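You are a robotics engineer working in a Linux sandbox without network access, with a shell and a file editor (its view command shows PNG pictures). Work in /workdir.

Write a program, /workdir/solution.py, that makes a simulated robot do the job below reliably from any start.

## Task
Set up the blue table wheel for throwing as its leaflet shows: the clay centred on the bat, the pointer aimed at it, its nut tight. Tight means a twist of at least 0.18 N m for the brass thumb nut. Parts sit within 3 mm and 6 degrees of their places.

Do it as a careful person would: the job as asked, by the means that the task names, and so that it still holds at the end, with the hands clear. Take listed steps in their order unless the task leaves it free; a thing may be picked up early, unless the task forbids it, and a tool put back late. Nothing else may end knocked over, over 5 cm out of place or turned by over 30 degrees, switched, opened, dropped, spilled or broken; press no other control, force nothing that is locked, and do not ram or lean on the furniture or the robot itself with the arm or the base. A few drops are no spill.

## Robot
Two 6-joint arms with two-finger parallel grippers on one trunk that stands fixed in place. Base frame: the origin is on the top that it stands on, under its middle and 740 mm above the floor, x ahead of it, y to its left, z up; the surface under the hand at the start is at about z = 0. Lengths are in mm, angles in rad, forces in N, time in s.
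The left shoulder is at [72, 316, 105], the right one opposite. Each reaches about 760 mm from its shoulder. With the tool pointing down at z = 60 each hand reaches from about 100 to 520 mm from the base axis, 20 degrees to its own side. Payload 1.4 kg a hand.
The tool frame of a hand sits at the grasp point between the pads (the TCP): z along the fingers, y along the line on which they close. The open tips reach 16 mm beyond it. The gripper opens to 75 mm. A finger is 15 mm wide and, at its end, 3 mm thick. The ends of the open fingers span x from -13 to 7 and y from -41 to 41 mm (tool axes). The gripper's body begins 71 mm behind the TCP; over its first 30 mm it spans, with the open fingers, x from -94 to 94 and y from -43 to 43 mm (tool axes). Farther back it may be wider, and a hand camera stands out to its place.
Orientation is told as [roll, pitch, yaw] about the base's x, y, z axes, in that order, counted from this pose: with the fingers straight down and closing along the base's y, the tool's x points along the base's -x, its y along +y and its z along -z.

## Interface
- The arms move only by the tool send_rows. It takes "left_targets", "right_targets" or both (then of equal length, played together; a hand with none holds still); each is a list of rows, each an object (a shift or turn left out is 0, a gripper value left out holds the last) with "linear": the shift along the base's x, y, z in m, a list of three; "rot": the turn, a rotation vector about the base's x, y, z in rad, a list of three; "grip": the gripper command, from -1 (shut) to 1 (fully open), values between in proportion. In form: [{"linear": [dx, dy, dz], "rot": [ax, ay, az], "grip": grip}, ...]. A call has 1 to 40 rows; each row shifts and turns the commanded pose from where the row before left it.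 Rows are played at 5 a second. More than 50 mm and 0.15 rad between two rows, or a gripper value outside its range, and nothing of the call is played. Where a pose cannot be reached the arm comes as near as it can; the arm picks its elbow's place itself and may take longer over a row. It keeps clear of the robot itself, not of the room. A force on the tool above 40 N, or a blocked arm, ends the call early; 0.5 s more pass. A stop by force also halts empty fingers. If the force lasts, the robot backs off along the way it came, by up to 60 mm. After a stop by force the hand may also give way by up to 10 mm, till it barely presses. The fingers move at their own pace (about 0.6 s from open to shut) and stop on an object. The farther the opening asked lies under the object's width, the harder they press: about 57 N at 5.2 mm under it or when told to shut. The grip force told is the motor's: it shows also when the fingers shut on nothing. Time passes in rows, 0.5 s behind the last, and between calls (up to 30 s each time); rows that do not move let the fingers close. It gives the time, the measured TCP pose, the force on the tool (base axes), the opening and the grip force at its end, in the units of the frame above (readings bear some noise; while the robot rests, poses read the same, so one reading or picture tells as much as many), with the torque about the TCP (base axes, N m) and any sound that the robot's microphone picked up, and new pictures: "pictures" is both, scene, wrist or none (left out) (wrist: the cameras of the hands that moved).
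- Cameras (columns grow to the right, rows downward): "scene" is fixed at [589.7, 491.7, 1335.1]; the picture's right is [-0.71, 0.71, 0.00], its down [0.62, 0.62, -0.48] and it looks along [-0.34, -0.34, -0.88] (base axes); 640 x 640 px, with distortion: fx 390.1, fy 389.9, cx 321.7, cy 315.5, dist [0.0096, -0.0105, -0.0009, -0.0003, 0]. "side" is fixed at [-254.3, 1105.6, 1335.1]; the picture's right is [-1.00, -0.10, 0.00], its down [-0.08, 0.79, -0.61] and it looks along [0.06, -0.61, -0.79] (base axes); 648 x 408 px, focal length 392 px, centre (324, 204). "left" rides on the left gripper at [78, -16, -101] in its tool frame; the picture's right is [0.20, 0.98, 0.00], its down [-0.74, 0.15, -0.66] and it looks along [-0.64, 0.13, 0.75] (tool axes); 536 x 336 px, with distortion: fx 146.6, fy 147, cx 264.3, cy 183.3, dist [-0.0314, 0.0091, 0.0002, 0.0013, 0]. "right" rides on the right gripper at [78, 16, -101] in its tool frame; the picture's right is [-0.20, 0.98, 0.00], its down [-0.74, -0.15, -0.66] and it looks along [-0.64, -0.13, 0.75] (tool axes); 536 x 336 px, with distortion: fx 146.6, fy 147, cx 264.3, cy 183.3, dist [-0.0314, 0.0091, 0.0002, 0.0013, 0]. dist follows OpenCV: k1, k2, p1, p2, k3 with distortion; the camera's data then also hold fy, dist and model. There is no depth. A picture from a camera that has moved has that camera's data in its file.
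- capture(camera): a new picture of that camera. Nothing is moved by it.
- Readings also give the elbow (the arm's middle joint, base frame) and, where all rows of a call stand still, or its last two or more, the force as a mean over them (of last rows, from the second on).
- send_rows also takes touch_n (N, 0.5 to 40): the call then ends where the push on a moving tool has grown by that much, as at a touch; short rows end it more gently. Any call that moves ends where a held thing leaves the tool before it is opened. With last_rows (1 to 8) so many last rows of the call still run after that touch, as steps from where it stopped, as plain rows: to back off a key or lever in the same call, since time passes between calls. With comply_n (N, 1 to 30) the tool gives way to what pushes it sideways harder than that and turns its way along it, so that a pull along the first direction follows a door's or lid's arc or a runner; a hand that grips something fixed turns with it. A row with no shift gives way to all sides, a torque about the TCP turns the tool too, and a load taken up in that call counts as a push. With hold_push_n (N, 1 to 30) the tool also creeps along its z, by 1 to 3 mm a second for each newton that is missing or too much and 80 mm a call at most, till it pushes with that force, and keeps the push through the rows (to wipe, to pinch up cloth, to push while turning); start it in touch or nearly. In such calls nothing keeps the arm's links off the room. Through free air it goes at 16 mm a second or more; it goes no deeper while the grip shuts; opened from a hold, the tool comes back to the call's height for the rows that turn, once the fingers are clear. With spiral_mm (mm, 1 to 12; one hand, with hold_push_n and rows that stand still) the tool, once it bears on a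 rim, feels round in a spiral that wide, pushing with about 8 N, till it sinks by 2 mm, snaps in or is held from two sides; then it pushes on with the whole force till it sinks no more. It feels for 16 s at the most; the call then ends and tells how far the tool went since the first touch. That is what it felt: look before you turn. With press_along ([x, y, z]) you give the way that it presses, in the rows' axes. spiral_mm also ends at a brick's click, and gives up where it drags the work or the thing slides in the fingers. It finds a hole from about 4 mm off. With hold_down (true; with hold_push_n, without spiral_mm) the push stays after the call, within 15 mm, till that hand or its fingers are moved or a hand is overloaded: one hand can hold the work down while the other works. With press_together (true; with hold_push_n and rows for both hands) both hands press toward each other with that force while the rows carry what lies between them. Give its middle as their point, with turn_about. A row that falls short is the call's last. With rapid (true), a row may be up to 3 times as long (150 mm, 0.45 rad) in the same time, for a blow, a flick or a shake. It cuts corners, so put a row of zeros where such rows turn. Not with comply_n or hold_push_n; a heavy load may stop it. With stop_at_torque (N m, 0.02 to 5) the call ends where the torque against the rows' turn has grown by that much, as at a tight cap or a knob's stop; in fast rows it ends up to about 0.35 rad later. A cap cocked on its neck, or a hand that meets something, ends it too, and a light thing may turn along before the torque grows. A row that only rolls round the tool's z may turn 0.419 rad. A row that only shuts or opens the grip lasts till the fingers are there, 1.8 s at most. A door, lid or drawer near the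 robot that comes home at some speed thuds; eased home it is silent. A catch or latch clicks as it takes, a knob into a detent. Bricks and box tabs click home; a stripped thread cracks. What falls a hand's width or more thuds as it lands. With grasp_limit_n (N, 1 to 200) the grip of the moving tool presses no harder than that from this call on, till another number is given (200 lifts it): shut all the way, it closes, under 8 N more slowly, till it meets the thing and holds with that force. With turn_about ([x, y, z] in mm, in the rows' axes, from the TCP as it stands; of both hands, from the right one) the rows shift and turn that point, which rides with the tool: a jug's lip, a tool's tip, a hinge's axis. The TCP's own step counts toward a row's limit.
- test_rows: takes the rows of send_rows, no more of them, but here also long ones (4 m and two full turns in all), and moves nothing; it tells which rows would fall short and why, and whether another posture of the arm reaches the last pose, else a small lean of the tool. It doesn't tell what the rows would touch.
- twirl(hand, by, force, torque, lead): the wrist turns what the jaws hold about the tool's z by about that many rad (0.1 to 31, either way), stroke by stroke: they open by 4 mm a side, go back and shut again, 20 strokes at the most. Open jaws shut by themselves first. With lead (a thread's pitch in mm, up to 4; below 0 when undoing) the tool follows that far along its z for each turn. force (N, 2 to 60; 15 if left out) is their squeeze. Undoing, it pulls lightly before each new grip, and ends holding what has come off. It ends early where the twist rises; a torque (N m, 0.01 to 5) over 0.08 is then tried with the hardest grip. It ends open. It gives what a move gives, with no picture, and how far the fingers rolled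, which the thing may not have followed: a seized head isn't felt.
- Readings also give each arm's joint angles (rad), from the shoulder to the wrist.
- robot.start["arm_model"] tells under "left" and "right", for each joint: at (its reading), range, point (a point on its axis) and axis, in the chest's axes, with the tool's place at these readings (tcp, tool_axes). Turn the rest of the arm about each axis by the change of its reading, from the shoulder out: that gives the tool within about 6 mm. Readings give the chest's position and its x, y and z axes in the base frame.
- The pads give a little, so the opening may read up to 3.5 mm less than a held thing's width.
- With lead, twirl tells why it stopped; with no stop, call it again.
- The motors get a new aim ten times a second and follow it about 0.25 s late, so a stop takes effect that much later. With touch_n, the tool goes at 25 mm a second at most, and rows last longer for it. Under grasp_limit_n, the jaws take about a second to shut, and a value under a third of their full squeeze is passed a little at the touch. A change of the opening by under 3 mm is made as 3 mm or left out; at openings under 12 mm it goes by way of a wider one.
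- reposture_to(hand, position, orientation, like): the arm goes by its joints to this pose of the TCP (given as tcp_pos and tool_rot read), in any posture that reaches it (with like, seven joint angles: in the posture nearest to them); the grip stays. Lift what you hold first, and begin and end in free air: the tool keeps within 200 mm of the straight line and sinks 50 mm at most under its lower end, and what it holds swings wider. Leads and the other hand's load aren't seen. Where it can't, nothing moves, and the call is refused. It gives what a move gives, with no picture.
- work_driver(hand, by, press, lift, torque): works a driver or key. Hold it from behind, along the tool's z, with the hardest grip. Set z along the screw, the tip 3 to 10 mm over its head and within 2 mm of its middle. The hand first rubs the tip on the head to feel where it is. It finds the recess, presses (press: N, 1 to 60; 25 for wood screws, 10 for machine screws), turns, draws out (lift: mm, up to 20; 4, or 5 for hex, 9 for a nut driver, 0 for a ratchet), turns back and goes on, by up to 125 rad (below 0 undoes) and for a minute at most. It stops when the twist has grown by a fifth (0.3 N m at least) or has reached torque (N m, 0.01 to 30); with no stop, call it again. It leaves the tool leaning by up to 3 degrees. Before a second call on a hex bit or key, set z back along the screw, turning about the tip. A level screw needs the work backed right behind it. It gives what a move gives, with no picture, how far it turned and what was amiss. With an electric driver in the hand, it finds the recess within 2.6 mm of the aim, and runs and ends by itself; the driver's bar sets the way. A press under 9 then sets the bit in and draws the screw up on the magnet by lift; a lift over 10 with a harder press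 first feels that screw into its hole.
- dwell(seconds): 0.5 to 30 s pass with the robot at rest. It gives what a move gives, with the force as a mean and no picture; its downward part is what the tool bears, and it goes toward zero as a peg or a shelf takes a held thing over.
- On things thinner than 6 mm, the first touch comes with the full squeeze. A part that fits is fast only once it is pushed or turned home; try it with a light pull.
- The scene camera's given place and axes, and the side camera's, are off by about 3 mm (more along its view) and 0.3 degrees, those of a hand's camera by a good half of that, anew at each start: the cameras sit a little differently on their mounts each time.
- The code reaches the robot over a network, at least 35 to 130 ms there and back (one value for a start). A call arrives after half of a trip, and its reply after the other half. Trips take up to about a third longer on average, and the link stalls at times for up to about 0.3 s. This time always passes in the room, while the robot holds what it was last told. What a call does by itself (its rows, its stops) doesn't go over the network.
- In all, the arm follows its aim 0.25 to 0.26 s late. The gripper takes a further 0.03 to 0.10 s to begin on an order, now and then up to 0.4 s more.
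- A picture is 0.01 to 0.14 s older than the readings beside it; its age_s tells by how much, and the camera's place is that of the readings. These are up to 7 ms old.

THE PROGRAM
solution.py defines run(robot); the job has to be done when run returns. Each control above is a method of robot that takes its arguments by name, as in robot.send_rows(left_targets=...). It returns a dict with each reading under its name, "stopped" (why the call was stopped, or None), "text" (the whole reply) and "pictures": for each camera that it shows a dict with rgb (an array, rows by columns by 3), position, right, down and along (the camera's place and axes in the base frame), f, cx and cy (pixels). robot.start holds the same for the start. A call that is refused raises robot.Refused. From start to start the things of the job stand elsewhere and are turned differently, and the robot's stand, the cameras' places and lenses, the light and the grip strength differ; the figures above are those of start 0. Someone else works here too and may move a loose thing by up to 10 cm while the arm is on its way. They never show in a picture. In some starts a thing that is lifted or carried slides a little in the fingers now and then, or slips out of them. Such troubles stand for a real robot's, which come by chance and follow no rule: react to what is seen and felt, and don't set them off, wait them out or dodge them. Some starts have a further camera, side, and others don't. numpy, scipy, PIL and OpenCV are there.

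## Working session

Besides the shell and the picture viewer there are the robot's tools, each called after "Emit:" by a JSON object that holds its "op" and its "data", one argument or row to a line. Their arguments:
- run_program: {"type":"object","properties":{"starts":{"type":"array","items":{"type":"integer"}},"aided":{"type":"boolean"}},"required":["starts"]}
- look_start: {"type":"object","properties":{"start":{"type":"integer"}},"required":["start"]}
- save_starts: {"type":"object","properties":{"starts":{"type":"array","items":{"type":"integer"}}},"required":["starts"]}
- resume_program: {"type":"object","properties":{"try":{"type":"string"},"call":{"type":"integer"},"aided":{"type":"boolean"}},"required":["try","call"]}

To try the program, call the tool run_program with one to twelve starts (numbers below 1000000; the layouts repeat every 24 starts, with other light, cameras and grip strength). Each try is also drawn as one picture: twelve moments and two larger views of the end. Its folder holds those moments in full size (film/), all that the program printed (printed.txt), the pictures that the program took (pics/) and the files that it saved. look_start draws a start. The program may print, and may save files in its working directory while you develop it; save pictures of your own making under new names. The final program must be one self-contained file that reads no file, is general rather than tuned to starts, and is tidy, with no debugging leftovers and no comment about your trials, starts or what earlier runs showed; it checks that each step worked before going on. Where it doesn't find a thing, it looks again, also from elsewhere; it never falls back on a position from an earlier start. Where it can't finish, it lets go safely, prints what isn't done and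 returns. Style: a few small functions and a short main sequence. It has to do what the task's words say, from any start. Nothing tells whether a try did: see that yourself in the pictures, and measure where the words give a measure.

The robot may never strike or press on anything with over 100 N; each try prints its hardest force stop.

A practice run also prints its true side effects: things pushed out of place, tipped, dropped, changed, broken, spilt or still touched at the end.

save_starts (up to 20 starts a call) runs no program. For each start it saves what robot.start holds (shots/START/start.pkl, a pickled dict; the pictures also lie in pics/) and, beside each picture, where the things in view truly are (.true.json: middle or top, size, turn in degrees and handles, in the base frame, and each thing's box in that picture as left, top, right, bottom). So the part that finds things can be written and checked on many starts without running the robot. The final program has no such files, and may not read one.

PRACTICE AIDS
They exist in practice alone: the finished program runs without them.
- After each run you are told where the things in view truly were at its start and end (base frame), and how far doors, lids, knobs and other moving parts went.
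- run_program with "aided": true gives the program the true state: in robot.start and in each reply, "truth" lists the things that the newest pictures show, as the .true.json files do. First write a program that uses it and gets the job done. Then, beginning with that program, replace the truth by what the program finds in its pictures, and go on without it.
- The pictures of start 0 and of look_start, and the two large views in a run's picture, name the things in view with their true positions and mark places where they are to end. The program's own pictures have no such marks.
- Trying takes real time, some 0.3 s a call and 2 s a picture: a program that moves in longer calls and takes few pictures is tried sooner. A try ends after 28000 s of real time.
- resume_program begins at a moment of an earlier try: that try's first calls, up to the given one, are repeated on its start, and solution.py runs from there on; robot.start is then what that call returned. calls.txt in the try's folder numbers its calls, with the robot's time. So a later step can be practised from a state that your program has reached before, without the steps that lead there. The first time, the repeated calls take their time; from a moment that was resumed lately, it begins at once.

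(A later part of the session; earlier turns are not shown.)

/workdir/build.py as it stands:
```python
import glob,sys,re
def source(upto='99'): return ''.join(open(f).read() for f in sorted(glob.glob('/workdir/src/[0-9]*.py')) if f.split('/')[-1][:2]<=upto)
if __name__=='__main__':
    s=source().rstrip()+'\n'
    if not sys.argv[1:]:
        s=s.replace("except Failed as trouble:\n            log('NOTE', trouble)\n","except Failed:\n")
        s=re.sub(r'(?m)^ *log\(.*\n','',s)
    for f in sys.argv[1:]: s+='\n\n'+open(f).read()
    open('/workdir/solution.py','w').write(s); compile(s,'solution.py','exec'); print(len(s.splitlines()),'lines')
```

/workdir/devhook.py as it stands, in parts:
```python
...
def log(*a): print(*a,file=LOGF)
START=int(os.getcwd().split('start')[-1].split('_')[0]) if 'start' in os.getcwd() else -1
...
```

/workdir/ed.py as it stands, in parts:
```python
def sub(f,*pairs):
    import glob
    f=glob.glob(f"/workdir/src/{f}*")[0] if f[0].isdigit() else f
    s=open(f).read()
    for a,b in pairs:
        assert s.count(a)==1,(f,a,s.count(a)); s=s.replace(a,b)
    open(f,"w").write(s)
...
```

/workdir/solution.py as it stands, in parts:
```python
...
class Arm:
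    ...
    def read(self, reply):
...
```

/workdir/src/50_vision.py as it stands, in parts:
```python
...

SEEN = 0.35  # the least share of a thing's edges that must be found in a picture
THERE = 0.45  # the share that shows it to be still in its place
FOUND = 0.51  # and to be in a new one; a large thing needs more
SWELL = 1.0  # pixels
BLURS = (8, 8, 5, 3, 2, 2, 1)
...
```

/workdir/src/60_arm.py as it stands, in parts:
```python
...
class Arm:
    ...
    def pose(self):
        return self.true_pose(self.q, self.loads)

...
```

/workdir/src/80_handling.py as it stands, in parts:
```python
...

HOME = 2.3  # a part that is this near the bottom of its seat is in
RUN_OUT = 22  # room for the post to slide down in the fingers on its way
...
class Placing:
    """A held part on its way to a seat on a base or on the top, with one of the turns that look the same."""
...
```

```bash
cd /workdir && sed -n 1380,1800p solution.py
```

```text
OVERVIEWS = [[('left', 30, 0), ('left', 0, 0.5), ('left', -5, 0), ('left', -50, 0), ('right', 45, 0), ('right', 10, 0.1)],
             [('right', -10, 0), ('right', 25, 0.5), ('right', -25, 0), ('left', -28, 0), ('left', 30, 0.5), ('left', 50, 0)]]


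def grasped(hold, part):
    """The pads have centred the part and lined it up with themselves."""
    arm = hold.arm
    part.attach(arm)
    part.T = part.T @ hold.grasp.askew @ inv(hold.grasp.tool)
    part.loosen([0.3, 2, 0.3, 0.1, 0.01, 0.05], arm.pose)
    part.settle(arm.pose @ inv(hold.grasp.tool), [9, 0.3, 9, 0.015, 1, 0.015], arm.pose, arm)
    arm.hold, arm.payload = hold, (place(part.local, part.shape.middle), KINDS[part.name].mass)


def may_slide(hold, part, sink=1.5, turn=0.005):
    """A held part may sink in the fingers and droop round the line between them."""
    pads = place(part.pose, hold.grasp.point)
    lever = norm((part.middle - pads)[:2])
    part.loosen([0.1, 0.1, sink, 0.002, 0.002, 0.002], pose(pads))
    part.loosen([0, 0, 0, 0, turn + lever / 1500, 0], pose(pads - hold.arm.pose[:3, 3]) @ hold.arm.pose)


def park(arm):
    T = arm.lookout(-25 * arm.chain.sign)[6]
    if norm(offset(arm.pose, T)[:3]) > 30:
        arm.travel(T)


def overview(cell, places):
    """Pictures of the whole top from above."""
    views = []
    for side, azimuth, out in places:
        arm = cell.arms[side == 'right']
        if arm.other.q[0] > 0.3 or arm.other.q[1] > 0.3:
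            park(arm.other)
        with contextlib.suppress(Failed):
            arm.travel(arm.lookout(azimuth, out)[6], 75)
        views.append(arm.snapshot())
    return views


def survey(cell):
    """Looks over the whole top, and once more from other places if a part is still missing."""
    for places in OVERVIEWS:
        cell.seek(overview(cell, places))
        if not cell.missing:
            return
    raise Failed('not found: ' + ', '.join(part.name for part in cell.missing))


def visit(cell, arms, points, distances, worth, obstacles=()):
    """Takes a hand to where its camera sees these points well; gives the arm, or None if there is no such place."""
    solids, ways = cell.solids() + list(obstacles), []
    for arm, distance, heading, tilt in itertools.product(arms, distances, turns(24), (5, 25, 40, 55, 70, 85)):
        T = tool(points.mean(0), heading, tilt * DEG) @ pose((-40, 0, -distance))
        ease, eye = arm.ease(T, 75, solids), (T @ arm.camera.local)[:3, 3]
        if ease > 0.2:
            seen = unhidden(eye, points, [thing for thing in cell.things if not thing.held]).mean()
            ways.append((min(ease, 0.7) + 2 * seen - distance / 300 + worth(eye), arm, T))
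    for _, arm, T in sorted(ways, key=lambda way: -way[0])[:12:3]:
        with contextlib.suppress(Failed):
            if not arm.other.held:
                park(arm.other)
            arm.travel(T, 75)
            return arm


def ring(point, radius):
    return point + rod(radius, 0, 0, sides=8)


def loose_round(cell, point):
    return [thing for thing in cell.things if thing.name not in ('', 'wheel') and not thing.parent
            and norm(thing.middle - point) < 100 + thing.shape.radius]


def look_round(cell, part, point, radius, distance, views, count):
    """Adds pictures of a place where the part may be, each taken from another side."""
    points = ring(point, radius)
    points[:, 2] = cell.ground(points).clip(0, 130) + 8
    for _ in range(count):
        sights = [unit(view.camera.pose[:3, 3] - points.mean(0)) for view in views]
        arm = visit(cell, cell.arms, points, [distance], lambda eye: min(
            [3 * norm(unit(eye - points.mean(0)) - sight) for sight in sights] + [2]) + unit(eye - points.mean(0))[2])
        if arm:
            views.append(arm.snapshot(*loose_round(cell, point)))
            focus(views[-1], part)


def weigh(part, views, T, sigma, parent):
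    """Puts the part at T and corrects it by the pictures; gives how much of its edges is found, and how much is in sight."""
    part.put(T, 1e-3 * np.ones(6), parent)
    part.loosen(sigma, pose(part.middle))
    for view in views[::-1]:
        view.observe(part, not parent)
    matches = [view.match(part, False) for view in views]
    return sum(match.support for match in matches), sum(match.support / (match.fit + 0.01) + 1 for match in matches)


def suspects(cell, part, views, point, reach, seats):
    """Where the part may be: how much likelier that is than a leaning pose, then the pose, its sigma and its parent."""
    for base, seat in seats:
        if norm((place(base.pose @ seat, part.shape.middle) - point)[:2]) < 2.5 * reach:
            yield 0.15, (seat, SEATED, base)
    for T, lie in cell.hunt(part, lies_of(part.name), views, point, reach)[:5]:
        yield 0.06, (cell.levelled(part, T, lie), [3, 3, 0.4, 0.004, 0.004, 0.1], None)
        yield 0.0, (T, [3, 3, 3, 0.06, 0.06, 0.1], None)


def best_pose(cell, part, views, point, reach, seats):
    """Puts the part at the pose about a point that the pictures bear out best; gives the share of its edges that fits."""
    belief, best = cell.belief, (0, 0, None)
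    mean, cov = belief.mean, belief.cov
    for bonus, where in list(suspects(cell, part, views, point, reach, seats)):
        belief.mean, belief.cov = mean.copy(), cov.copy()
        found, shown = weigh(part, views, *where)
        twin = any(norm(other.middle - part.middle) < 9 for other in cell.named(part.name))
        unmistakable = part.shape.large and found > 0.72 * shown
        if not twin and (unmistakable or cell.bears(part, part.pose, 5)):
            best = max(best, (found + (bonus - SEEN) * shown, found / shown, where), key=lambda b: b[0])
    belief.mean, belief.cov = mean, cov
    if best[2]:
        weigh(part, views, *best[2])
    return best[1]


def likely_places(cell, part, last):
    """Where the thing was last, then where its colour shows, then farther off; each with how widely to search."""
    yield from [(last, 50), (last, 110)]
    for places in OVERVIEWS * (part.name in LOOKS):
        yield from [(place(T, part.shape.middle) * [1, 1, 0], 25) for T, _ in guesses(overview(cell, places), part.name)]
    yield from [(last + 180 * way, 90) for way in (Y, -Y, -X, X)]


def find_again(cell, part, seats=()):
    """Looks for a thing that is not where it was, and makes sure of it from near."""
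    away = [thing for thing in cell.things if part in (thing, thing.parent)]
    cell.things[:] = [thing for thing in cell.things if thing not in away]
    last = part.middle * [1, 1, 0]
    for thing in loose_round(cell, last):
        thing.loosen([3, 3, 0, 0, 0, 0.04], thing.pose)
    for point, reach in likely_places(cell, part, last):
        views, before = [], (cell.belief.mean.copy(), cell.belief.cov.copy())
        look_round(cell, part, point, reach, 100 + 1.5 * reach, views, 3)
        if views and best_pose(cell, part, views, point, reach, seats) > SEEN:
            point = part.middle * [1, 1, 0]
            look_round(cell, part, point, part.shape.radius / 2, 50 + part.shape.radius, views, 2)
            if best_pose(cell, part, views, point, round(6 + part.shape.radius / 7), seats) > FOUND + part.shape.radius / 1000:
                cell.things += away
                part.faint = norm(point - last) < 8
                return
        cell.belief.mean, cell.belief.cov = before
    raise Failed(f'the {part.name} is lost')


def release(hold, part):
    hold.arm.payload = NO_LOAD
    hold.arm.grip(hold.opening)
    hold.arm.move(backed_off(hold.arm.pose, part.name), pace=10)


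def close_in(hold, part, share):
    """Takes the open fingers down to the part, but for a share of the way."""
    arm = hold.arm
    for _ in range(2):
        T = part.pose @ hold.grasp.askew
        goal = between(T, approach(T, hold.grasp, part.name), share)
        arm.reach(goal, 1.5 if share else 0.7, pace=6, touch_n=10)
        if norm(offset(arm.pose, goal)[:3]) < 4:
            return
    arm.balked.append(T)
    release(hold, part)
    raise Lost(part, 'cannot be reached so')


def take(hold, part):
    """Picks the part up and draws it clear of where it lay."""
    arm, kind = hold.arm, KINDS[part.name]
    rack = [part.parent] if part.parent in arm.cell.named('rack') else []
    park(arm.other)
    arm.travel(approach(part.pose @ hold.grasp.askew, hold.grasp, part.name), hold.opening)
    part.loosen(TURNED * (not rack), pose(part.pose[:3, 3]))
    for share in (1, 0.55, 0):
        fits = arm.look(*rack, part)
        if share and max(fits[body] + 0.2 * body.faint for body in (*rack, part)) < THERE:
            raise Lost((*rack, part)[0], 'is not where it was')
        close_in(hold, part, share)
    arm.look(part)
    arm.grip(0, grasp_limit_n=kind.force)
    if abs(arm.opening - hold.grasp.width) > 6 or arm.opening < 2:
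        release(hold, part)
        raise Lost(part, 'was missed by the fingers')
    grasped(hold, part)
    clear = part.middle[2] + kind.sink + 8
    arm.move(lifted(arm.pose, kind.sink + 6), pace=6)
    for _ in range(4):
        arm.move(lifted(arm.pose, 15))
        may_slide(hold, part)
        arm.look(part)
        if part.middle[2] > clear:
            break


class Placing:
    """A held part on its way to a seat on a base or on the top, with one of the turns that look the same."""

    def __init__(self, hold, part, base, seat, turn):
        self.hold, self.arm, self.part, self.base = hold, hold.arm, part, base
        self.seat, self.turned = seat, seat @ spin(turn)
        self.rim, self.watcher, self.lead = KINDS[part.name].sink if base else 0, None, np.zeros(3)

    def over(self, height):
        return lifted(self.base.pose @ self.turned if self.base else self.turned, height)

    @property
    def miss(self):
        return offset(self.over(0), self.part.pose)

    def tool(self, height):
        return pose(self.lead) @ self.over(height) @ inv(self.part.local)

    def look(self):
        both = self.part, *[self.base] * bool(self.base)
        fit = self.arm.look(*both)[self.part]
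        return max(fit, self.watcher.look(*both[::-1])[self.part] - 0.1) if self.watcher else fit

    def bumped(self, turn):
        """Looks after a touch, which may rock a loose base and turn a round part in the fingers."""
        if self.base and self.base.parent:
            self.base.loosen([0.2, 0.2, 0, 0.02, 0.02, 0.01], self.base.pose)
        if self.part.held and KINDS[self.part.name].symmetry > 4:
            may_slide(self.hold, self.part, 0.2, turn)
        return self.look()

    def arrive(self):
        self.arm.travel(self.tool(self.rim + 16 + RUN_OUT * (self.part.name == 'post')))
        may_slide(self.hold, self.part)
        if self.base and self.part.name in ('ball', 'post', 'pointer', 'nut'):
            self.watch()

    def watch(self):
        """One camera tells distance poorly, so the free hand comes to look from the side."""
        point, chain, cell = self.over(self.rim + 3)[:3, 3], self.arm.chain, self.arm.cell
        taken = [self.arm.bulk(chain.frames(chain.joints(self.tool(height))[0])) for height in (0, self.rim + 16)]
        sight = unit((point - self.arm.camera.pose[:3, 3]) * [1, 1, 0])
        self.watcher = visit(cell, [self.arm.other], ring(point, 8), (100, 140, 190),
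                             lambda eye: -abs(unit((point - eye) * [1, 1, 0]) @ sight), taken)
        if self.watcher:
            self.watcher.look(*cell.named('wheel'))

    def hover(self):
        for height in (10, 4):
            self.look()
            if self.arm.posture(self.tool(self.rim))[1] < -0.03:
                raise Failed(f'the {self.part.name} has turned too far in the fingers')
            self.arm.reach(self.tool(self.rim + height), 0.2 + height / 8, pace=5, touch_n=15)
        if self.bumped(0) < THERE and self.rim and self.part.shape.radius > 60:
            raise Failed(f'the {self.part.name} has shifted in the fingers')

    def touch_down(self, depth=4, force=5):
        self.arm.move(self.tool(-depth), pace=2, touch_n=force)
        self.bumped(0.02)

    def feel(self):
        self.arm.send([self.arm.reading] * 3, hold_push_n=8, spiral_mm=3, press_along=[0, 0, -1])
        self.bumped(0.06)

    def is_under(self, height, within=5):
        return self.miss[2] < height and norm(self.miss[:2]) < within

    def lower(self):
        """Goes down from touch to touch and feels round where the part bears on a ledge; tells whether it got in."""
        ledge, deep = self.rim, max(HOME, 0.4 * self.rim)
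        for force in (5, 7, 9, 11):
            self.touch_down(force=force + 2 * self.lead.any())
            if not self.is_under(max(ledge - 1.5, deep)) and self.is_under(np.inf, 2) and not self.lead.any():
                self.feel()
            self.lead = np.zeros(3)
            if self.is_under(HOME) or not self.is_under(ledge - 1.5):
                break
            ledge = self.miss[2]
            self.arm.move(self.tool(ledge + 1))
        return self.is_under(deep, max(5, deep))

    def insert(self):
        ahead = unit((self.arm.pose[:3, 3] - self.arm.frames[3][:3, 3]) * [1, 1, 0])
        for attempt, (short, aside) in enumerate(LANDINGS[2:] if self.part.name == 'post' else LANDINGS[:-2]):
            if attempt and not self.watcher:
                self.watch()
            self.lead = aside * np.cross(Z, ahead) - short * ahead
            self.hover()
            if self.lower():
                return
            self.arm.move(lifted(self.arm.pose, self.rim + 12 - self.miss[2]), pace=4)
            if attempt % 2:
                self.part.loosen(*self.part.slack)
                self.part.loosen(TURNED, self.part.pose)
            self.bumped(0.01)
        raise Failed(f'the {self.part.name} does not go into its place')

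    def true_up(self):
        """Turns a base that was pushed round within its play back, by the part that sits on it."""
        base = self.base
        turn = offset(base.parent.pose @ base.T @ self.turned, self.part.pose)[5]
        if abs(turn) > 1.4 * DEG:
            self.arm.swing(base.pose[:3, 3], -1.2 * np.clip(turn, -0.05, 0.05), touch_n=10)
            base.put(base.T, SEATED / 2, base.parent)
            self.look()

    def stand(self):
        for _ in range(3):
            self.hover()
            self.touch_down(0.5, 3)
            if not self.base or norm(self.miss[:2]) < 0.9:
                break
            self.lead = self.lead - self.miss[:3] * [0.7, 0.7, 0]

    def let_go(self):
        part, fall = self.part, max(self.miss[2] - HOME, 0)
        part.attach(self.base)
        release(self.hold, part)
        part.put(self.seat, SEATED + ([0, 0, fall / 2, 0, 0, 0] if self.rim else [0.8, 0.8, 0.2, 0, 0, 0]), self.base)
        fit = self.bumped(0)
        if fit < (FOUND if self.base else SEEN):
            raise Lost(part, 'is not where it was put')


def carry(planner, hold, base, seats):
    """Brings the held part to over that one of the seats at which the arm is most at ease."""
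    ways = [Placing(hold, planner.part, base, seat, turn) for seat in seats for turn in turns(planner.kind.symmetry)]
    placing = max(ways, key=lambda way: planner.ease(hold, way.tool(drop_at(way.seat)), way.rim))
    placing.arrive()
    return placing


def set_down(planner, hold, spots):
    placing = carry(planner, hold, None, spots)
    placing.stand()
    hold.arm.move(lifted(hold.arm.pose, 1))
    placing.let_go()


def nudge(planner):
    """Pushes a part that no hand can take where it lies toward more room."""
    part, (merit, arm, tips, shift) = planner.part, max(planner.nudges(), key=lambda way: way[0], default=[0] * 4)
    if merit > 0:
        park(arm.other)
        arm.travel(lifted(part.pose @ tips, 35), 0)
        for height in (20, 0):
            arm.look(part)
            arm.reach(lifted(part.pose @ tips, height), 1.2, pace=4, touch_n=6)
        arm.move(pose(shift) @ arm.pose, pace=4, touch_n=8)
        part.put(pose(0.7 * shift) @ part.pose, SURPRISE)
        arm.move(lifted(arm.pose, 35))


def fetch(cell, part, base, seat):
    """Brings a part to just over its seat, if need be by way of a free spot."""
    for _ in range(5):
        planner = Planner(cell, part)
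        merit, hold, spot = planner.plan(part.pose, like(base.pose @ seat, part.name))
        if hold is None:
            if not part.parent:
                nudge(planner)
            break
        take(hold, part)
        if spot is None:
            return carry(planner, hold, base, [seat])
        set_down(planner, hold, [spot])
    raise Failed(f'neither hand can take the {part.name} to its place')


def put_away(arm):
    """Puts down what the hand holds, at a free spot if it can."""
    for part in arm.held:
        planner, hold = Planner(arm.cell, part), arm.hold._replace(grasp=arm.hold.grasp._replace(tool=inv(part.local)))
        spots = [spot for spot in planner.spots(*planner.kind.waits) if planner.bring([hold], spot)]
        with contextlib.suppress(Failed):
            set_down(planner, hold, spots or list(planner.spots(hold.grasp.lie)) or [part.pose])
    for part in arm.held:
        local = part.local
        part.attach(None)
        arm.move(lifted(arm.pose, -part.pose[2, 3]), pace=4, touch_n=5)
        part.put(arm.pose @ local, SURPRISE)
        release(arm.hold, part)


def sits(part, base, seat, within):
    """Whether the part is on its seat; one that fell into it rides on the base from then on."""
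    seat = min(like(seat, part.name), key=lambda T: apart(base.pose @ T, part.pose))
    miss = offset(base.pose @ seat, part.pose)
    proud = place(part.pose, part.shape.points)[:, 2].max() - place(base.pose @ seat, part.shape.points)[:, 2].max()
    if norm(miss[:2]) > within or miss[2] > 3 or proud > 5 or norm(miss[3:]) > 0.2:
        return False
    if part.parent is not base:
        part.put(seat, SEATED, base)
    return True


def install(cell, part, base, seat):
    """Puts a part on its seat and sees that it sits there."""
    seats = [(base, seat)] + [(part.parent, part.T)] * bool(part.parent)
    for attempt in range(12):
        try:
            placing = fetch(cell, part, base, seat)
            if placing.rim:
                placing.insert()
            else:
                placing.stand()
            if part.name == 'bat':
                placing.true_up()
            placing.let_go()
        except Lost as lost:
            if part.held:
                hold = part.parent.hold
                part.attach(None)
                release(hold, part)
            find_again(cell, lost.thing, seats * (lost.thing is part))
        except Failed:
            for arm in cell.arms:
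                put_away(arm)
```

```bash
cd /workdir && sed -n 1800,2005p solution.py; cat devhook.py; cat notes.sh
```

```text
                put_away(arm)
            find_again(cell, *((part.parent,) if part.parent in cell.named('rack') else (part, seats)))
        if sits(part, base, seat, 5 if KINDS[part.name].sink else 1.3 + attempt / 10):
            return
    raise Failed(f'the {part.name} does not stay in its place')
# -------------------------------------------------------------------- the nut

NUT_OPENING = 40
NUT_SEAT = 125.5  # over the post's foot
NUT_START = pose((NUT_SEAT + 6) * Z)  # where its thread takes
POST_PLAY = 4.7 * DEG
TIGHT = 0.33  # N m as read, which leaves 0.18 N m beyond the joints' friction


def on_nut(nut, heading, tilt):
    return pinch(nut.pose[:3, 3] + 8.5 * Z, heading, tilt, 4.5)


def stroke_room(cell, nut):
    """The arm and tilt with which the nut can be turned farthest in one grip, and the headings to go through."""
    solids, runs = cell.solids([nut]), []
    for arm, tilt in itertools.product(cell.arms, np.arange(35, 56, 5) * DEG):
        def easy(heading):
            return min(arm.ease(lifted(on_nut(nut, heading, tilt), h), NUT_OPENING, solids) for h in (2, -6)) > 0.6
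        runs += [(arm, tilt, list(run)[:21]) for good, run in itertools.groupby(np.arange(120, -121, -5) * DEG, easy) if good]
    return max(runs, key=lambda run: len(run[2]) - 12 * run[1])


def wring(arm, centre, angle):
    """Turns on in small steps; tells whether the twist came up to a tight one."""
    start = arm.pose
    while offset(start, arm.pose)[5] > angle + 4 * DEG:
        arm.swing(centre, -5 * DEG)
        arm.send([arm.reading] * 2)
        if arm.twist > TIGHT:
            return True
    return False


def tighten(cell, nut, post):
    """Screws the nut down stroke by stroke, then wrings it tight."""
    arm, tilt, headings = stroke_room(cell, nut)
    angle, snug = headings[-1] - headings[0], False
    park(arm.other)
    arm.travel(lifted(on_nut(nut, headings[0], tilt), 25), NUT_OPENING)
    arm.look(nut, post)
    arm.reach(lifted(on_nut(nut, headings[0], tilt), 15))
    for _ in range(int(12 * 2 * np.pi / -angle)):
        nut.loosen([0.1, 0.1, 0.4, 0.003, 0.003, 0], nut.pose)
        post.loosen([0.1, 0.1, 0.1, 0.005, 0.005, 0.02], post.pose)
        arm.look(nut, post)
        arm.reach(on_nut(nut, headings[0], tilt), 1.0)
        arm.grip(0, grasp_limit_n=200)
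        if arm.opening < 18:
            arm.grip(NUT_OPENING)
            arm.move(lifted(arm.pose, 25))
            raise Lost(nut, 'was missed by the fingers')
        start, centre = arm.pose, nut.pose[:3, 3]
        tight = snug and wring(arm, centre, angle)
        if not snug:
            snug = bool(arm.swing(centre, angle, 1.5, stop_at_torque=0.2)['stopped'])
        elif not tight:
            snug = False
        arm.grip(NUT_OPENING)
        if tight:
            arm.move(lifted(arm.pose, 25))
            if nut.local[2, 3] > NUT_SEAT + 2:
                raise Failed('the nut jams above the pointer')
            return
        arm.swing(centre, -offset(start, arm.pose)[5])
    raise Failed('the nut does not come tight')


class Gauge:
    """A hand over the fastened pointer. Pointer and post each have play, and the nut drags both round."""

    def __init__(self, cell, pointer, seat):
        self.pointer, self.post, self.wheel, self.seat = pointer, pointer.parent, pointer.parent.parent, seat
        planner = Planner(cell, pointer)
        holds = [hold._replace(opening=42) for hold in planner.holds(UPRIGHT) if hold.grasp.point[0] > 50 and hold.merit > 0.2]
        holds = planner.sift(holds, [self.wheel.pose @ seat], 0)
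        if not holds:
            raise Failed('neither hand can reach the pointer')
        self.hold, self.arm = holds[0], holds[0].arm
        park(self.arm.other)
        self.arm.travel(lifted(self.tool, 25), self.hold.opening)

    @property
    def tool(self):
        return self.wheel.pose @ self.seat @ self.hold.grasp.tool

    def sight(self):
        """How far the pointer is seen to be from its place, and by what angle it misses the clay."""
        self.post.put(self.post.T, [0.3, 0.3, 0.1, 0.01, 0.01, 0.06], self.wheel)
        self.pointer.put(self.pointer.T, [0.3, 0.3, 0.1, 0.003, 0.003, 0.06], self.post)
        fit = self.arm.look(self.wheel, self.pointer, self.post)[self.pointer]
        miss = offset(self.wheel.pose @ self.seat, self.pointer.pose)
        return (norm(miss[:2]), miss[5]) if fit > THERE else (np.nan, np.nan)

    @contextlib.contextmanager
    def pinched(self, force):
        self.arm.reach(self.tool, pace=6, touch_n=10)
        self.arm.grip(0, grasp_limit_n=force)
        yield
        self.arm.grip(self.hold.opening)
        self.arm.move(lifted(self.arm.pose, 25))

    def square(self):
        """Turns a pointer that sits askew on the post back against the post's stop; tells whether it had to."""
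        if not self.sight()[1] < -POST_PLAY - 2.5 * DEG:
            return False
        with self.pinched(200):
            for _ in range(8):
                self.arm.swing(self.post.pose[:3, 3], 2.5 * DEG)
                if not self.sight()[1] < POST_PLAY - DEG:
                    break
        return True

    def aim(self):
        """A pinch turns the pointer to the clay, and a short pull stands a leaning post up."""
        for attempt in range(6):
            lean, angle = self.sight()
            if abs(angle) < (1.6 + attempt / 5) * DEG and lean < 1.5 + attempt / 4:
                return
            with self.pinched(15):
                if lean > 1.5:
                    rim = self.pointer.pose @ pose(-80 * Z)
                    self.arm.move(rim @ spin(-(lean + 3) / 80, Y) @ inv(rim) @ self.arm.pose, pace=2)
        raise Failed('the pointer does not aim at the clay')


def fasten(cell, nut, pointer, seat):
    post = pointer.parent
    try:
        tighten(cell, nut, post)
    except Lost:
        find_again(cell, nut, [(post, nut.local), (post, NUT_START)])
        if not sits(nut, post, NUT_START, 5):
            install(cell, nut, post, NUT_START)
        tighten(cell, nut, post)
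    if Gauge(cell, pointer, seat).square():
        tighten(cell, nut, post)


# --------------------------------------------------------------------- the job

def clay_seat(bat, wheel):
    """The bat has some play on its pins: halfway between its middle and the wheel's axis."""
    return pose(place(inv(bat.pose) @ wheel.pose, bat.pose[2, 3] * Z) * [0.5, 0.5, 0] + 9 * Z)


def leaflet(cell):
    """The steps in their order, each with its name."""
    (wheel,), (head,), (bat,), (ball,), (post,), (pointer,), (nut,) = map(
        cell.named, ('wheel', 'head', 'bat', 'ball', 'post', 'pointer', 'nut'))
    pans, pins = sorted(cell.named('pan'), key=lambda pan: pan.pose[1, 3]), cell.named('pin')
    aimed = lifted(SOCKET, DECK + 110.3) @ spin(np.pi / 2)
    return {
        'first pan half': lambda: install(cell, pans[0], wheel, lifted(spin(np.pi / 2), DECK)),
        'second pan half': lambda: install(cell, pans[1], wheel, lifted(spin(-np.pi / 2), DECK)),
        'head': lambda: install(cell, head, wheel, pose(94.3 * Z)),
        'first pin': lambda: install(cell, pins[0], head, pose((0, 58.1, 20))),
        'second pin': lambda: install(cell, pins[1], head, pose((0, -58.1, 20))),
        'bat': lambda: install(cell, bat, head, pose(20 * Z)),
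        'clay': lambda: install(cell, ball, bat, clay_seat(bat, wheel)),
        'post': lambda: install(cell, post, wheel, lifted(SOCKET, DECK)),
        'pointer': lambda: install(cell, pointer, post, inv(post.T) @ aimed),
        'nut': lambda: install(cell, nut, post, NUT_START),
        'tightening the nut': lambda: fasten(cell, nut, pointer, aimed),
        'aiming the pointer': lambda: Gauge(cell, pointer, aimed).aim(),
    }


def wake(cell):
    """Lifts the hands straight up from between the things that they start over."""
    for arm in cell.arms:
        out = unit((arm.pose[:3, 3] - arm.chain.links[0]) * [1, 1, 0])
        arm.move(shifted(arm.pose, np.r_[(230 - arm.pose[2, 3]) * Z + 10 * out, 0.45 * np.cross(out, Z)]), pace=12)


def stand_back(cell):
    """Puts down what is still held and takes both hands clear."""
    for arm in sorted(cell.arms, key=lambda arm: (bool(arm.held), -arm.pose[2, 3])):
        with contextlib.suppress(Failed, cell.robot.Refused):
            put_away(arm)
            arm.grip(arm.opening + 6)
            park(arm)


def run(robot):
    cell, steps = Cell(robot), {'all of it': None}
    try:
        wake(cell)
        survey(cell)
        steps = leaflet(cell)
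        for name in list(steps):
            steps[name]()
            del steps[name]
    except (Failed, robot.Refused) as trouble:
        print(f'Stopped: {trouble}. Not done: {", ".join(steps)}.')
    stand_back(cell)
exec(open('/workdir/devlib.py').read())
LOGF=open('log.txt','w',buffering=1); REC=[]; os.makedirs('ov',exist_ok=True)
def log(*a): print(*a,file=LOGF)
START=int(os.getcwd().split('start')[-1].split('_')[0]) if 'start' in os.getcwd() else -1
_call=Arm.call
def call(self,control,**o):
    before=self.reading; r=_call(self,control,**o); k=len(REC)
    pics={s:{**p,'rgb':cv2.imencode('.png',p['rgb'])[1]} for s,p in (r.get('pictures') or {}).items() if s in('left','right')}
    REC.append((control,o,{**r,'pictures':pics})); h=self.side
    if 'pictures' not in o:
        rows=o.get(h+'_targets',[]); want=sum((np.array(x['linear'])*1000 for x in rows),np.zeros(3))
        extra=[x for x in r['text'].split('\n') if x and not x.startswith(('left_','right_','time:','chest','head pan','stops so far')) and 'allow a turn' not in x]
        log(f"{k} t{r['time']} {h[0]} n{len(rows)}",{a:b for a,b in o.items() if 'targets' not in a} or '','at',self.pose[:3,3].round(1),'want',want.round(1),'lag',(self.reading[:3,3]-before[:3,3]-want).round(1),'F',self.force,'M',r[h+'_wrist_torque'],'w',self.opening,r[h+'_finger_force'],r['stopped'] or '',extra or '')
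    return r
Arm.call=call
_look=Arm.look; _match=View.match; SNAP={}; MAH={}
def match(self,body,thorough):
    m=_match(self,body,thorough); A=body.motion_against(self.camera); C=A@body.belief.cov@A.T
    g=m.pull+m.information@m.move; MAH[body]=np.sqrt(max(0,g@np.linalg.pinv(m.information+m.information@C@m.information,1e-12)@g)); return m
View.match=match
def look(self,*wanted,view=None):
    view=view or self.view(); k=len(REC)-1; SNAP[k]=snapshot(self,wanted); before=self.pose; was={b:b.local for b in self.cell.things}; fit=_look(self,*wanted,view=view)
    def mv(b):
        d=offset(was[b],b.local); return f'({d[:3].round(1)}{norm(d[3:])/DEG:.1f})' if norm(d[:3])>.8 or norm(d[3:])>.02 else ''
    log(f'   look{k} {self.side[0]}',(offset(before,self.pose)*[1,1,1,57.3,57.3,57.3]).round(1),' '.join(f"{b.name[:4].upper() if b in wanted else b.name[:4]}{'*' if b.parent is self else ''}:{f:.2f}{f'!{MAH[b]:.0f}' if MAH[b]>4.5 and f>SEEN else ''}{mv(b)}" for b,f in fit.items() if f>0 or b in wanted))
    truth_log(self,wanted)
    cv2.imwrite(f'ov/{k:03d}.jpg',overlay(view,[b for b in fit if fit[b]>0],2,fit),[1,88]); return fit
Arm.look=look
def truth_log(arm,wanted):
    tr=REC[-1][2].get('truth'); W=arm.cell.named('wheel')
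    if not tr or not W or not wanted: return
    e=[f'{b.name} {truth_error(b,W[0],tr,START)}' for b in wanted if b.name in CENTRE]
    log('      ERR',*e)
def dump(): pickle.dump((REC,SNAP),open('rec.pkl','wb'))
_init=Cell.__init__
def init(self,robot):
    _init(self,robot); REC.append(('start',{},{**robot.start,'pictures':{s:{**p,'rgb':cv2.imencode('.png',p['rgb'])[1]} for s,p in robot.start['pictures'].items() if s in('left','right')}}))
Cell.__init__=init
go=run
def run(robot):
    try: go(robot)
    except Failed as e: log('FAILED',e); print('FAILED',e)
    finally: dump()
def resumed(robot,run,k):
    cell,arm,view,wanted=restore(run,k); cell.robot=robot; cell.missing=[]; del REC[1:]
    for a in cell.arms: a.read(robot.start)
    _look(arm,*wanted,view=view); return cell,arm
_find=find_again; _best=best_pose
def best_pose(cell,part,views,point,reach,seats):
    t=time.time(); f=_best(cell,part,views,point,reach,seats); log('   HUNT',part.name,len(views),point.round(),reach,'->',round(f,2),show(part.pose),f'{time.time()-t:.0f}s'); truth_log(cell.arms[0],[part])
    for v in views[-3:]: cv2.imwrite(f'ov/h{len(REC):03d}_{views.index(v)}.jpg',overlay(v,[part],2),[1,88])
    return f
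def find_again(cell,part,seats=()):
    _find(cell,part,seats); log('   FOUND',part.name,show(part.pose)); truth_log(cell.arms[0],[part])
def rehold(arm):
    part=arm.held[0]; g=min(KINDS[part.name].grasps,key=lambda g:apart(g.tool,inv(part.local)))
    arm.hold=Hold(1,arm,g,g.width+2*KINDS[part.name].gap); return arm.hold,part
#!/bin/bash
for d in runs/$1*; do echo "${d#runs/} $(grep -E '^(NOTE|FAILED)' $d/log.txt | sed -E 's/^NOTE (the )?//; s/ out of the fingers//; s/ +/ /g' | cut -c1-60 | tr '\n' ';')"; done; date
```

```bash
cd /workdir && cat devlib.py | head -60; ls -la runs/053_start218 runs/053_start216 | head -40
```

```text
import pickle,json,time,os
np.set_printoptions(precision=2,suppress=True,linewidth=200)
def truth_poses(things):
    out=[]
    for t in things:
        c=np.array(t['centre'],float); y=np.radians(t['yaw']); n=t['name']; z0=t['foot_top_z'][0]
        k={'splash pan half':('pan',0,(0,-61.5),0),'aluminium head':('head',90,(0,0),0),'small red bat':('bat',90,(0,0),0),'stiff clay ball':('ball',0,(0,0),0),'bat pin':('pin',0,(0,0),12),
           'gauge post':('post',0,(0,0),0),'gauge pointer':('pointer',180,(-44.5,0),0),'brass thumb nut':('nut',0,(0,0),0),'table wheel':('wheel',90,(0,0),0),'pin rack':('rack',90,(0,0),0)}.get(n)
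        if k: out.append((k[0],pose((c[0],c[1],z0+k[3]),(y+np.radians(k[1]))*Z)@pose((*k[2],0))))
    return out
def layout_truth(n):
    import glob
    n%=24; seen={}
    for f in sorted(glob.glob(f'/workdir/shots/{n}/pics/*.true.json')):
        for t in json.load(open(f))['things']: seen[t['name'],tuple(t['centre'])]=t
    out=truth_poses(seen.values()); names=[k for k,_ in out]
    if 'wheel' not in names: out.append(('wheel',pose((380,430 if n==15 else 230 if n in(0,1,4,9,10,11,12,14) else 130,0))))
    return sorted(out,key=lambda o:o[0]!='wheel')
def overlay(view,bodies,sc=2,fit=None,colour=(0,255,0)):
    im=cv2.resize((255*(view.image[:,:,::-1]/255)**.7).astype(np.uint8),None,fx=sc,fy=sc,interpolation=cv2.INTER_CUBIC)
    for b in bodies:
        E=view.edges(b,b.pose)
        if len(E):
            for u,v in (view.pixels(place(inv(view.camera.pose)@b.pose,E[:,:3]))+.5)*sc-.5: cv2.circle(im,(int(round(u)),int(round(v))),0 if sc<4 else 1,colour if not fit or fit.get(b,0)>SEEN else (0,0,255),-1)
    return im
def sd(b,other=None):
    A=b.motion_against(other); C=A@b.belief.cov@A.T; return np.sqrt(np.diag(C))*[1,1,1,57.3,57.3,57.3]
def show(T): return np.r_[T[:3,3],np.degrees(Rotation.from_matrix(T[:3,:3]).as_rotvec())].round(1)
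def snapshot(arm,wanted):
    c=arm.cell; nodes=c.arms+c.things
    return dict(mean=c.belief.mean.copy(),cov=c.belief.cov.astype(np.float64),side=arm.side,idx=[(a.index,a.camera.index) for a in c.arms],payload=[a.payload for a in c.arms],wanted=[c.things.index(w) for w in wanted],
        things=[(b.name,[k for k,v in ALLSH().items() if v is b.shape][0],b.T.copy(),b.index,nodes.index(b.parent) if b.parent else None) for b in c.things])
def decode(r): return {**r,'pictures':{s:{**p,'rgb':cv2.imdecode(p['rgb'],1)} for s,p in r['pictures'].items()}}
_RUNS={}
def restore(run,k):
    import glob
    if run not in _RUNS: _RUNS[run]=pickle.load(open(glob.glob(f'/workdir/runs/{run}*')[0]+'/rec.pkl','rb'))
    REC,SNAP=_RUNS[run]; S=SNAP[k]
    class R: start=decode(REC[0][2])
    c=Cell(R); r=decode(REC[k][2])
    for a,p in zip(c.arms,S['payload']): a.payload=p; a.read(r)
    for a,(i,j) in zip(c.arms,S.get('idx') or [(np.arange(o,o+30),np.arange(o+30,o+36)) for o in (0,36)]): a.index,a.camera.index=i,j
    c.things.clear()
    for n,sh,T,i,p in S['things']: b=Body(c.belief,T,(),None,ALLSH()[sh],n); b.index=i; c.things.append(b)
    for b,(n,sh,T,i,p) in zip(c.things,S['things']): b.parent=None if p is None else (c.arms+c.things)[p]
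    c.belief.mean,c.belief.cov=S['mean'].copy(),S['cov'].copy(); arm=[a for a in c.arms if a.side==S['side']][0]
    return c,arm,arm.view(r['pictures'][arm.side]),[c.things[i] for i in S['wanted']]
def ALLSH(): return {**SHAPES,'BENCH':BENCH,'TRUNK':TRUNK,'REST':REST}

CENTRE={'post':('gauge post',(0,0,68)),'pin':('bat pin',(0,0,-1)),'head':('aluminium head',(0,0,10)),'bat':('small red bat',(0,0,4.5)),'ball':('stiff clay ball',(0,0,22.1)),'nut':('brass thumb nut',(0,0,7.1)),'pointer':('gauge pointer',(44.5,0,7.4)),'pan':('splash pan half',(0,61.5,20)),'rack':('pin rack',(0,0,15))}
def truth_error(b,wheel,tr,start):
    n=start%24; Wt=pose((380,430 if n==15 else 230 if n in(0,1,4,9,10,11,12,14) else 130,0)); name,c=CENTRE[b.name]; T=Wt@inv(wheel.pose)@b.pose; p=place(T,np.array(c,float))
    c=[t for t in tr if t['name']==name]
    if not c: return None
    t=min(c,key=lambda t:norm(p-t['centre'])); return np.r_[p-t['centre'],np.degrees(np.arccos(min(1,T[2,2]))),t['tilt']].round(1)
runs/053_start216:
total 124
drwxr-xr-x   5 agent agent   4096 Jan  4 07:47 .
drwxr-xr-x 144 agent agent   4096 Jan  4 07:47 ..
drwxr-xr-x   2 agent agent   4096 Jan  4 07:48 .link
-rw-r--r--   1 agent agent   2523 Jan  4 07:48 log.txt
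drwxr-xr-x   2 agent agent   4096 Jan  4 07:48 ov
drwxr-xr-x   2 agent agent   4096 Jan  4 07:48 pics
-rw-r--r--   1 agent agent      0 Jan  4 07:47 printed.txt
-rw-r--r--   1 agent agent 102188 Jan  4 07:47 solution.py

runs/053_start218:
total 107500
drwxr-xr-x   5 agent agent      4096 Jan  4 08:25 .
drwxr-xr-x 144 agent agent      4096 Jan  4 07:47 ..
-rw-r--r--   1 agent agent     12495 Jan  1  1970 calls.txt
drwxr-xr-x   2 agent agent      4096 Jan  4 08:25 film
-rw-r--r--   1 agent agent   1166790 Jan  1  1970 film.png
-rw-r--r--   1 agent agent     86876 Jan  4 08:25 log.txt
drwxr-xr-x   2 agent agent      4096 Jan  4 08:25 ov
drwxr-xr-x   2 agent agent     16384 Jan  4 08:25 pics
-rw-r--r--   1 agent agent         0 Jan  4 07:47 printed.txt
-rw-r--r--   1 agent agent 108666103 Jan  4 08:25 rec.pkl
-rw-r--r--   1 agent agent    102188 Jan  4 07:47 solution.py
```

```bash
cd /workdir && ./notes.sh 053; (timeout 550 python mem.py 053_start205 3000 > m205.out 2>&1 &) ; timeout 550 python mem.py 053_start220 3000; sleep 5; cat m205.out
```

```text
053_start204 
053_start205 off its seat [ 1.71 -0.98 -0.32 0.57 0.98 -0.43] -0.4;
053_start216 
053_start217 
053_start218 
053_start219 off its seat [-1.68 1.37 -0.42 -0.77 -0.58 0.28] -0.4;
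053_start220 off its seat [-1.28 -0.41 -0.9 0.33 -0.49 -0.11] -0.9;
053_start221 no clear way for the left arm;
053_start222 pan is not where it was;off its seat [-1.66 0.36 -0.8 -0.01 -0.28 0.07] -0.8;
053_start225 off its seat [-1.95 0.52 -1.04 0.49 -1.02 0.72] -1.0;
053_start226 
053_start227 
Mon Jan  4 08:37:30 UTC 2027
base 99 163
import 144 151
1 rss 156 peak 156 1s
11 rss 163 peak 163 2s
16 rss 302 peak 432 18s
100 rss 305 peak 305 32s
200 rss 306 peak 306 52s
300 rss 306 peak 306 84s
400 rss 306 peak 306 106s
500 rss 306 peak 306 116s
end 566 432 worst 4.051515524981786e-10
```

```bash
cd /workdir && sleep 20; cat m205.out; timeout 500 python mem.py 053_start222 200
```

```text
base 110 188
import 153 161
1 rss 166 peak 166 1s
11 rss 172 peak 172 2s
16 rss 368 peak 437 18s
100 rss 371 peak 371 31s
200 rss 371 peak 371 52s
300 rss 372 peak 372 83s
400 rss 373 peak 373 115s
500 rss 373 peak 373 134s
600 rss 373 peak 373 143s
700 rss 373 peak 373 152s
end 709 437 worst 2.200399218843692e-10
base 68 186
import 112 120
1 rss 125 peak 125 1s
11 rss 131 peak 131 2s
16 rss 225 peak 394 20s
100 rss 236 peak 236 96s
end 200 394 worst 1.1687004174750631e-10
```

```bash
cd /workdir && cp -r src src_v8 && grep -n "edge_maps" -A10 src/50_vision.py | head -40; cat ed.py; cat > mem2.py <<'E'
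import tracemalloc,sys
import solution as S
def wrap(obj,name):
    f=getattr(obj,name)
    def g(*a,**k):
        c=tracemalloc.get_traced_memory()[0]; tracemalloc.reset_peak(); r=f(*a,**k); n,p=tracemalloc.get_traced_memory()
        if p-c>TOP.get(name,0)+2e6: TOP[name]=p-c; print(name,'at',c>>20,'extra',(p-c)>>20,'kept',(n-c)>>20)
        return r
    setattr(obj,name,g)
TOP={}
for n in ('stencil','sharpness','tones','search','dropped'): wrap(S,n)
wrap(S.Cell,'ground')
tracemalloc.start()
exec(open('mem.py').read())
E
python mem2.py 053_start222 100
```

```text
107:    def edge_maps(self):
108-        """For each blur and each of eight directions: how near each pixel is to such an edge."""
109-        gx, gy = gradients(self.image * self.gain)
110-        xx, xy, yy = [(a * b).sum(2) for a, b in ((gx, gx), (gx, gy), (gy, gy))]
111-        power = [c * c * xx + 2 * c * s * xy + s * s * yy for c, s in np.float32([np.cos(turns(16)), np.sin(turns(16))]).T[:8]]
112-        strength = [self.unexplained * self.tinted * p / (p + 50) * (p / (xx + yy + 1)) ** 3 for p in power]
113-        return {r: np.array([cv2.GaussianBlur(cv2.dilate(s, np.ones((r | 1, r | 1))), (0, 0), r / 2) -
114-                             0.6 * cv2.blur(cv2.dilate(s, np.ones((r | 1, r | 1))), (31, 31)) for s in strength])
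115-                for r in set(BLURS)}
116-
117-    def blank_known(self):
--
142:        return (self.edge_maps[blur][(way, *self.index(uv))] * self.covers(uv)) @ weight / weight.sum()
143-
144-    def nearest_edge(self, uv, across, reach):
145-        """The distance across to the likeliest edge at each pixel, and the edge's strength."""
146-        s = np.arange(-reach.max() - 1, reach.max() + 1.1, 0.5)
147-        grid, along = uv[:, None] + across[:, None] * s[:, None], across[:, None, ::-1] * [1, -1]
148-        profile = sum(cv2.remap(self.image, np.float32(grid + k * along), None, cv2.INTER_CUBIC,
149-                                borderMode=cv2.BORDER_REPLICATE) for k in (-0.9, 0, 0.9)) / 3
150-        slope = norm(profile[:, 2:] - profile[:, :-2], axis=2) * self.gain
151-        a, b, c = slope[:, :-2], slope[:, 1:-1], slope[:, 2:]
152-        where = s[2:-2] + 0.25 * (c - a) / np.maximum(2 * b - a - c, 1e-6)
def sub(f,*pairs):
    import glob
    f=glob.glob(f"/workdir/src/{f}*")[0] if f[0].isdigit() else f
    s=open(f).read()
    for a,b in pairs:
        assert s.count(a)==1,(f,a,s.count(a)); s=s.replace(a,b)
    open(f,"w").write(s)
def cut(f,a,b,new):
    import glob
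    f=glob.glob(f"/workdir/src/{f}*")[0] if f[0].isdigit() else f
    s=open(f).read(); i=s.index(a); j=s.index(b,i+1) if b else len(s)
    open(f,"w").write(s[:i]+new+s[j:])
base 108 252
import 110 110
1 rss 130 peak 130 1s
9 rss 137 peak 137 2s
14 rss 144 peak 144 2s
sharpness at 36 extra 2 kept 0
tones at 37 extra 11 kept 2
stencil at 42 extra 32 kept 0
search at 52 extra 60 kept 27
sharpness at 211 extra 8 kept 0
16 rss 376 peak 400 25s
ground at 139 extra 37 kept 0
dropped at 140 extra 31 kept 0
search at 140 extra 78 kept 0
dropped at 140 extra 37 kept 0
search at 140 extra 95 kept 0
end 100 400 worst 1.0604050190016201e-10
```

```bash
cd /workdir && grep -n "log(" src/*.py | cut -c1-190; tail -3 src/80_handling.py | cat -A | cut -c1-100
```

```text
src/60_arm.py:159:        log('   route', round(best[0], 2), max(self.chain.frames(q)[6][2, 3] for q in best[1]).round())
src/60_arm.py:270:                log('NOTE ran out', fall)
src/70_cell.py:76:    return np.log(cv2.remap(view.image, uv, None, cv2.INTER_LINEAR) + 8) @ TONES.T
src/70_cell.py:92:        likeness = LOOKS[part.name].likeness(np.log(cv2.blur(view.image, (3, 3)) + 8) @ TONES.T - top_colour(view), 1.3)
src/70_cell.py:159:                log('      cand', part.name, show(T), round(score, 2), round(fit, 2), len(good))
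src/75_grasps.py:182:                gain = np.log(len(self.takes(pose(path[-2]) @ T)[1]) + 2.2 - way[0])
src/80_handling.py:73:            log('   watch', arm.side, round(_, 2), show(T))
src/80_handling.py:126:        log('      try', bonus, show(part.pose), round(found), round(found / shown, 2), cell.bears(part, part.pose, 5))
src/80_handling.py:273:        log('   left', self.miss[:3])
src/80_handling.py:278:        log('   left after spiral', self.miss[:3])
src/80_handling.py:317:        log('   TRUE', turn / DEG)
src/80_handling.py:333:        log('   SEAT', self.miss * [1, 1, 1, 57, 57, 57])
src/80_handling.py:338:        log('   FREE', offset(self.over(0) @ inv(self.turned) @ self.seat, part.pose) * [1, 1, 1, 57, 57, 57])
src/80_handling.py:362:        log('NOTE nudge', arm.side, round(merit, 2), shift)
src/80_handling.py:382:        log('PLAN', part.name, hold.arm.side, round(merit, 2), spot is not None, show(hold.grasp.tool))
src/80_handling.py:411:        log('NOTE off its seat' if norm(miss[:3]) < 30 else '   away', miss * [1, 1, 1, 57, 57, 57], round(proud, 1))
src/80_handling.py:432:            log('NOTE', lost)
src/80_handling.py:439:            log('NOTE', trouble)
src/85_nut.py:30:        log('   twist', arm.twist)
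src/85_nut.py:48:        log('   NUT', nut.local[2, 3].round(1), snug)
src/85_nut.py:95:        log('   AIM', round(fit, 2), miss * [1, 1, 1, 57, 57, 57])
src/90_main.py:53:            log('STEP', name)
src/90_main.py:57:        log('FAILED', trouble)
        if sits(part, base, seat, 5 if KINDS[part.name].sink else 1.3 + attempt / 10):$
            return$
    raise Failed(f'the {part.name} does not stay in its place')$
```

```bash
cd /workdir && python - <<'E'
from ed import *
sub('50',("for s in strength])\n                for r in set(BLURS)}","for s in strength], np.float16)\n                for r in set(BLURS)}"),
 ("SEEN = 0.35  # the","SEEN = 0.35   # the"),("SWELL = 1.0  # pixels","SWELL = 1.0   # by how many pixels blur may move an outline"))
sub('80',("        merit, hold, spot = planner.plan","        _, hold, spot = planner.plan"),("hold.arm.side, round(merit, 2), spot","hold.arm.side, round(_, 2), spot"),
 ("HOME = 2.3  # a","HOME = 2.3    # a"))
open('src/80_handling.py','a').write('\n\n')
E
cat > x15.py <<'E'
_arrive=Placing.arrive; _may=may_slide; FOOLED=[]
def fool(part):
    if part.name=='post' and not FOOLED:
        FOOLED.append(1); part.T=part.T@pose(20*Z); log('NOTE FOOLED')
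def arrive(self):
    if START%4==0: fool(self.part)
    _arrive(self)
def may_slide(hold,part,*a):
    if START%4==1: fool(part)
    _may(hold,part,*a)
Placing.arrive=arrive
E
python build.py && python mem.py 053_start218 30; python build.py devhook.py x15.py
```

```text
2002 lines
base 50 157
import 94 102
1 rss 107 peak 107 2s
11 rss 114 peak 114 2s
16 rss 267 peak 295 23s
2094 linesTraceback (most recent call last):
  File "/workdir/mem.py", line 31, in <module>
    try: solution.run(r)
         ~~~~~~~~~~~~^^^
  File "/workdir/solution.py", line 1998, in run
    steps[name]()
    ~~~~~~~~~~~^^
  File "/workdir/solution.py", line 1960, in <lambda>
    'first pan half': lambda: install(cell, pans[0], wheel, lifted(spin(np.pi / 2), DECK)),
                              ~~~~~~~^^^^^^^^^^^^^^^^^^^^^^^^^^^^^^^^^^^^^^^^^^^^^^^^^^^^^
  File "/workdir/solution.py", line 1784, in install
    placing = fetch(cell, part, base, seat)
  File "/workdir/solution.py", line 1745, in fetch
    take(hold, part)
    ~~~~^^^^^^^^^^^^
  File "/workdir/solution.py", line 1563, in take
    fits = arm.look(*rack, part)
  File "/workdir/solution.py", line 931, in look
    view = view or self.view()
                   ~~~~~~~~~^^
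  File "/workdir/solution.py", line 917, in view
    picture = picture or self.grip(None, pictures='wrist')['pictures'][self.side]
                         ~~~~~~~~~~~~~~~~~~~~~~~~~~~~~~~~~~~~~~~~~~~~~^^^^^^^^^^^
KeyError: 'left'
```

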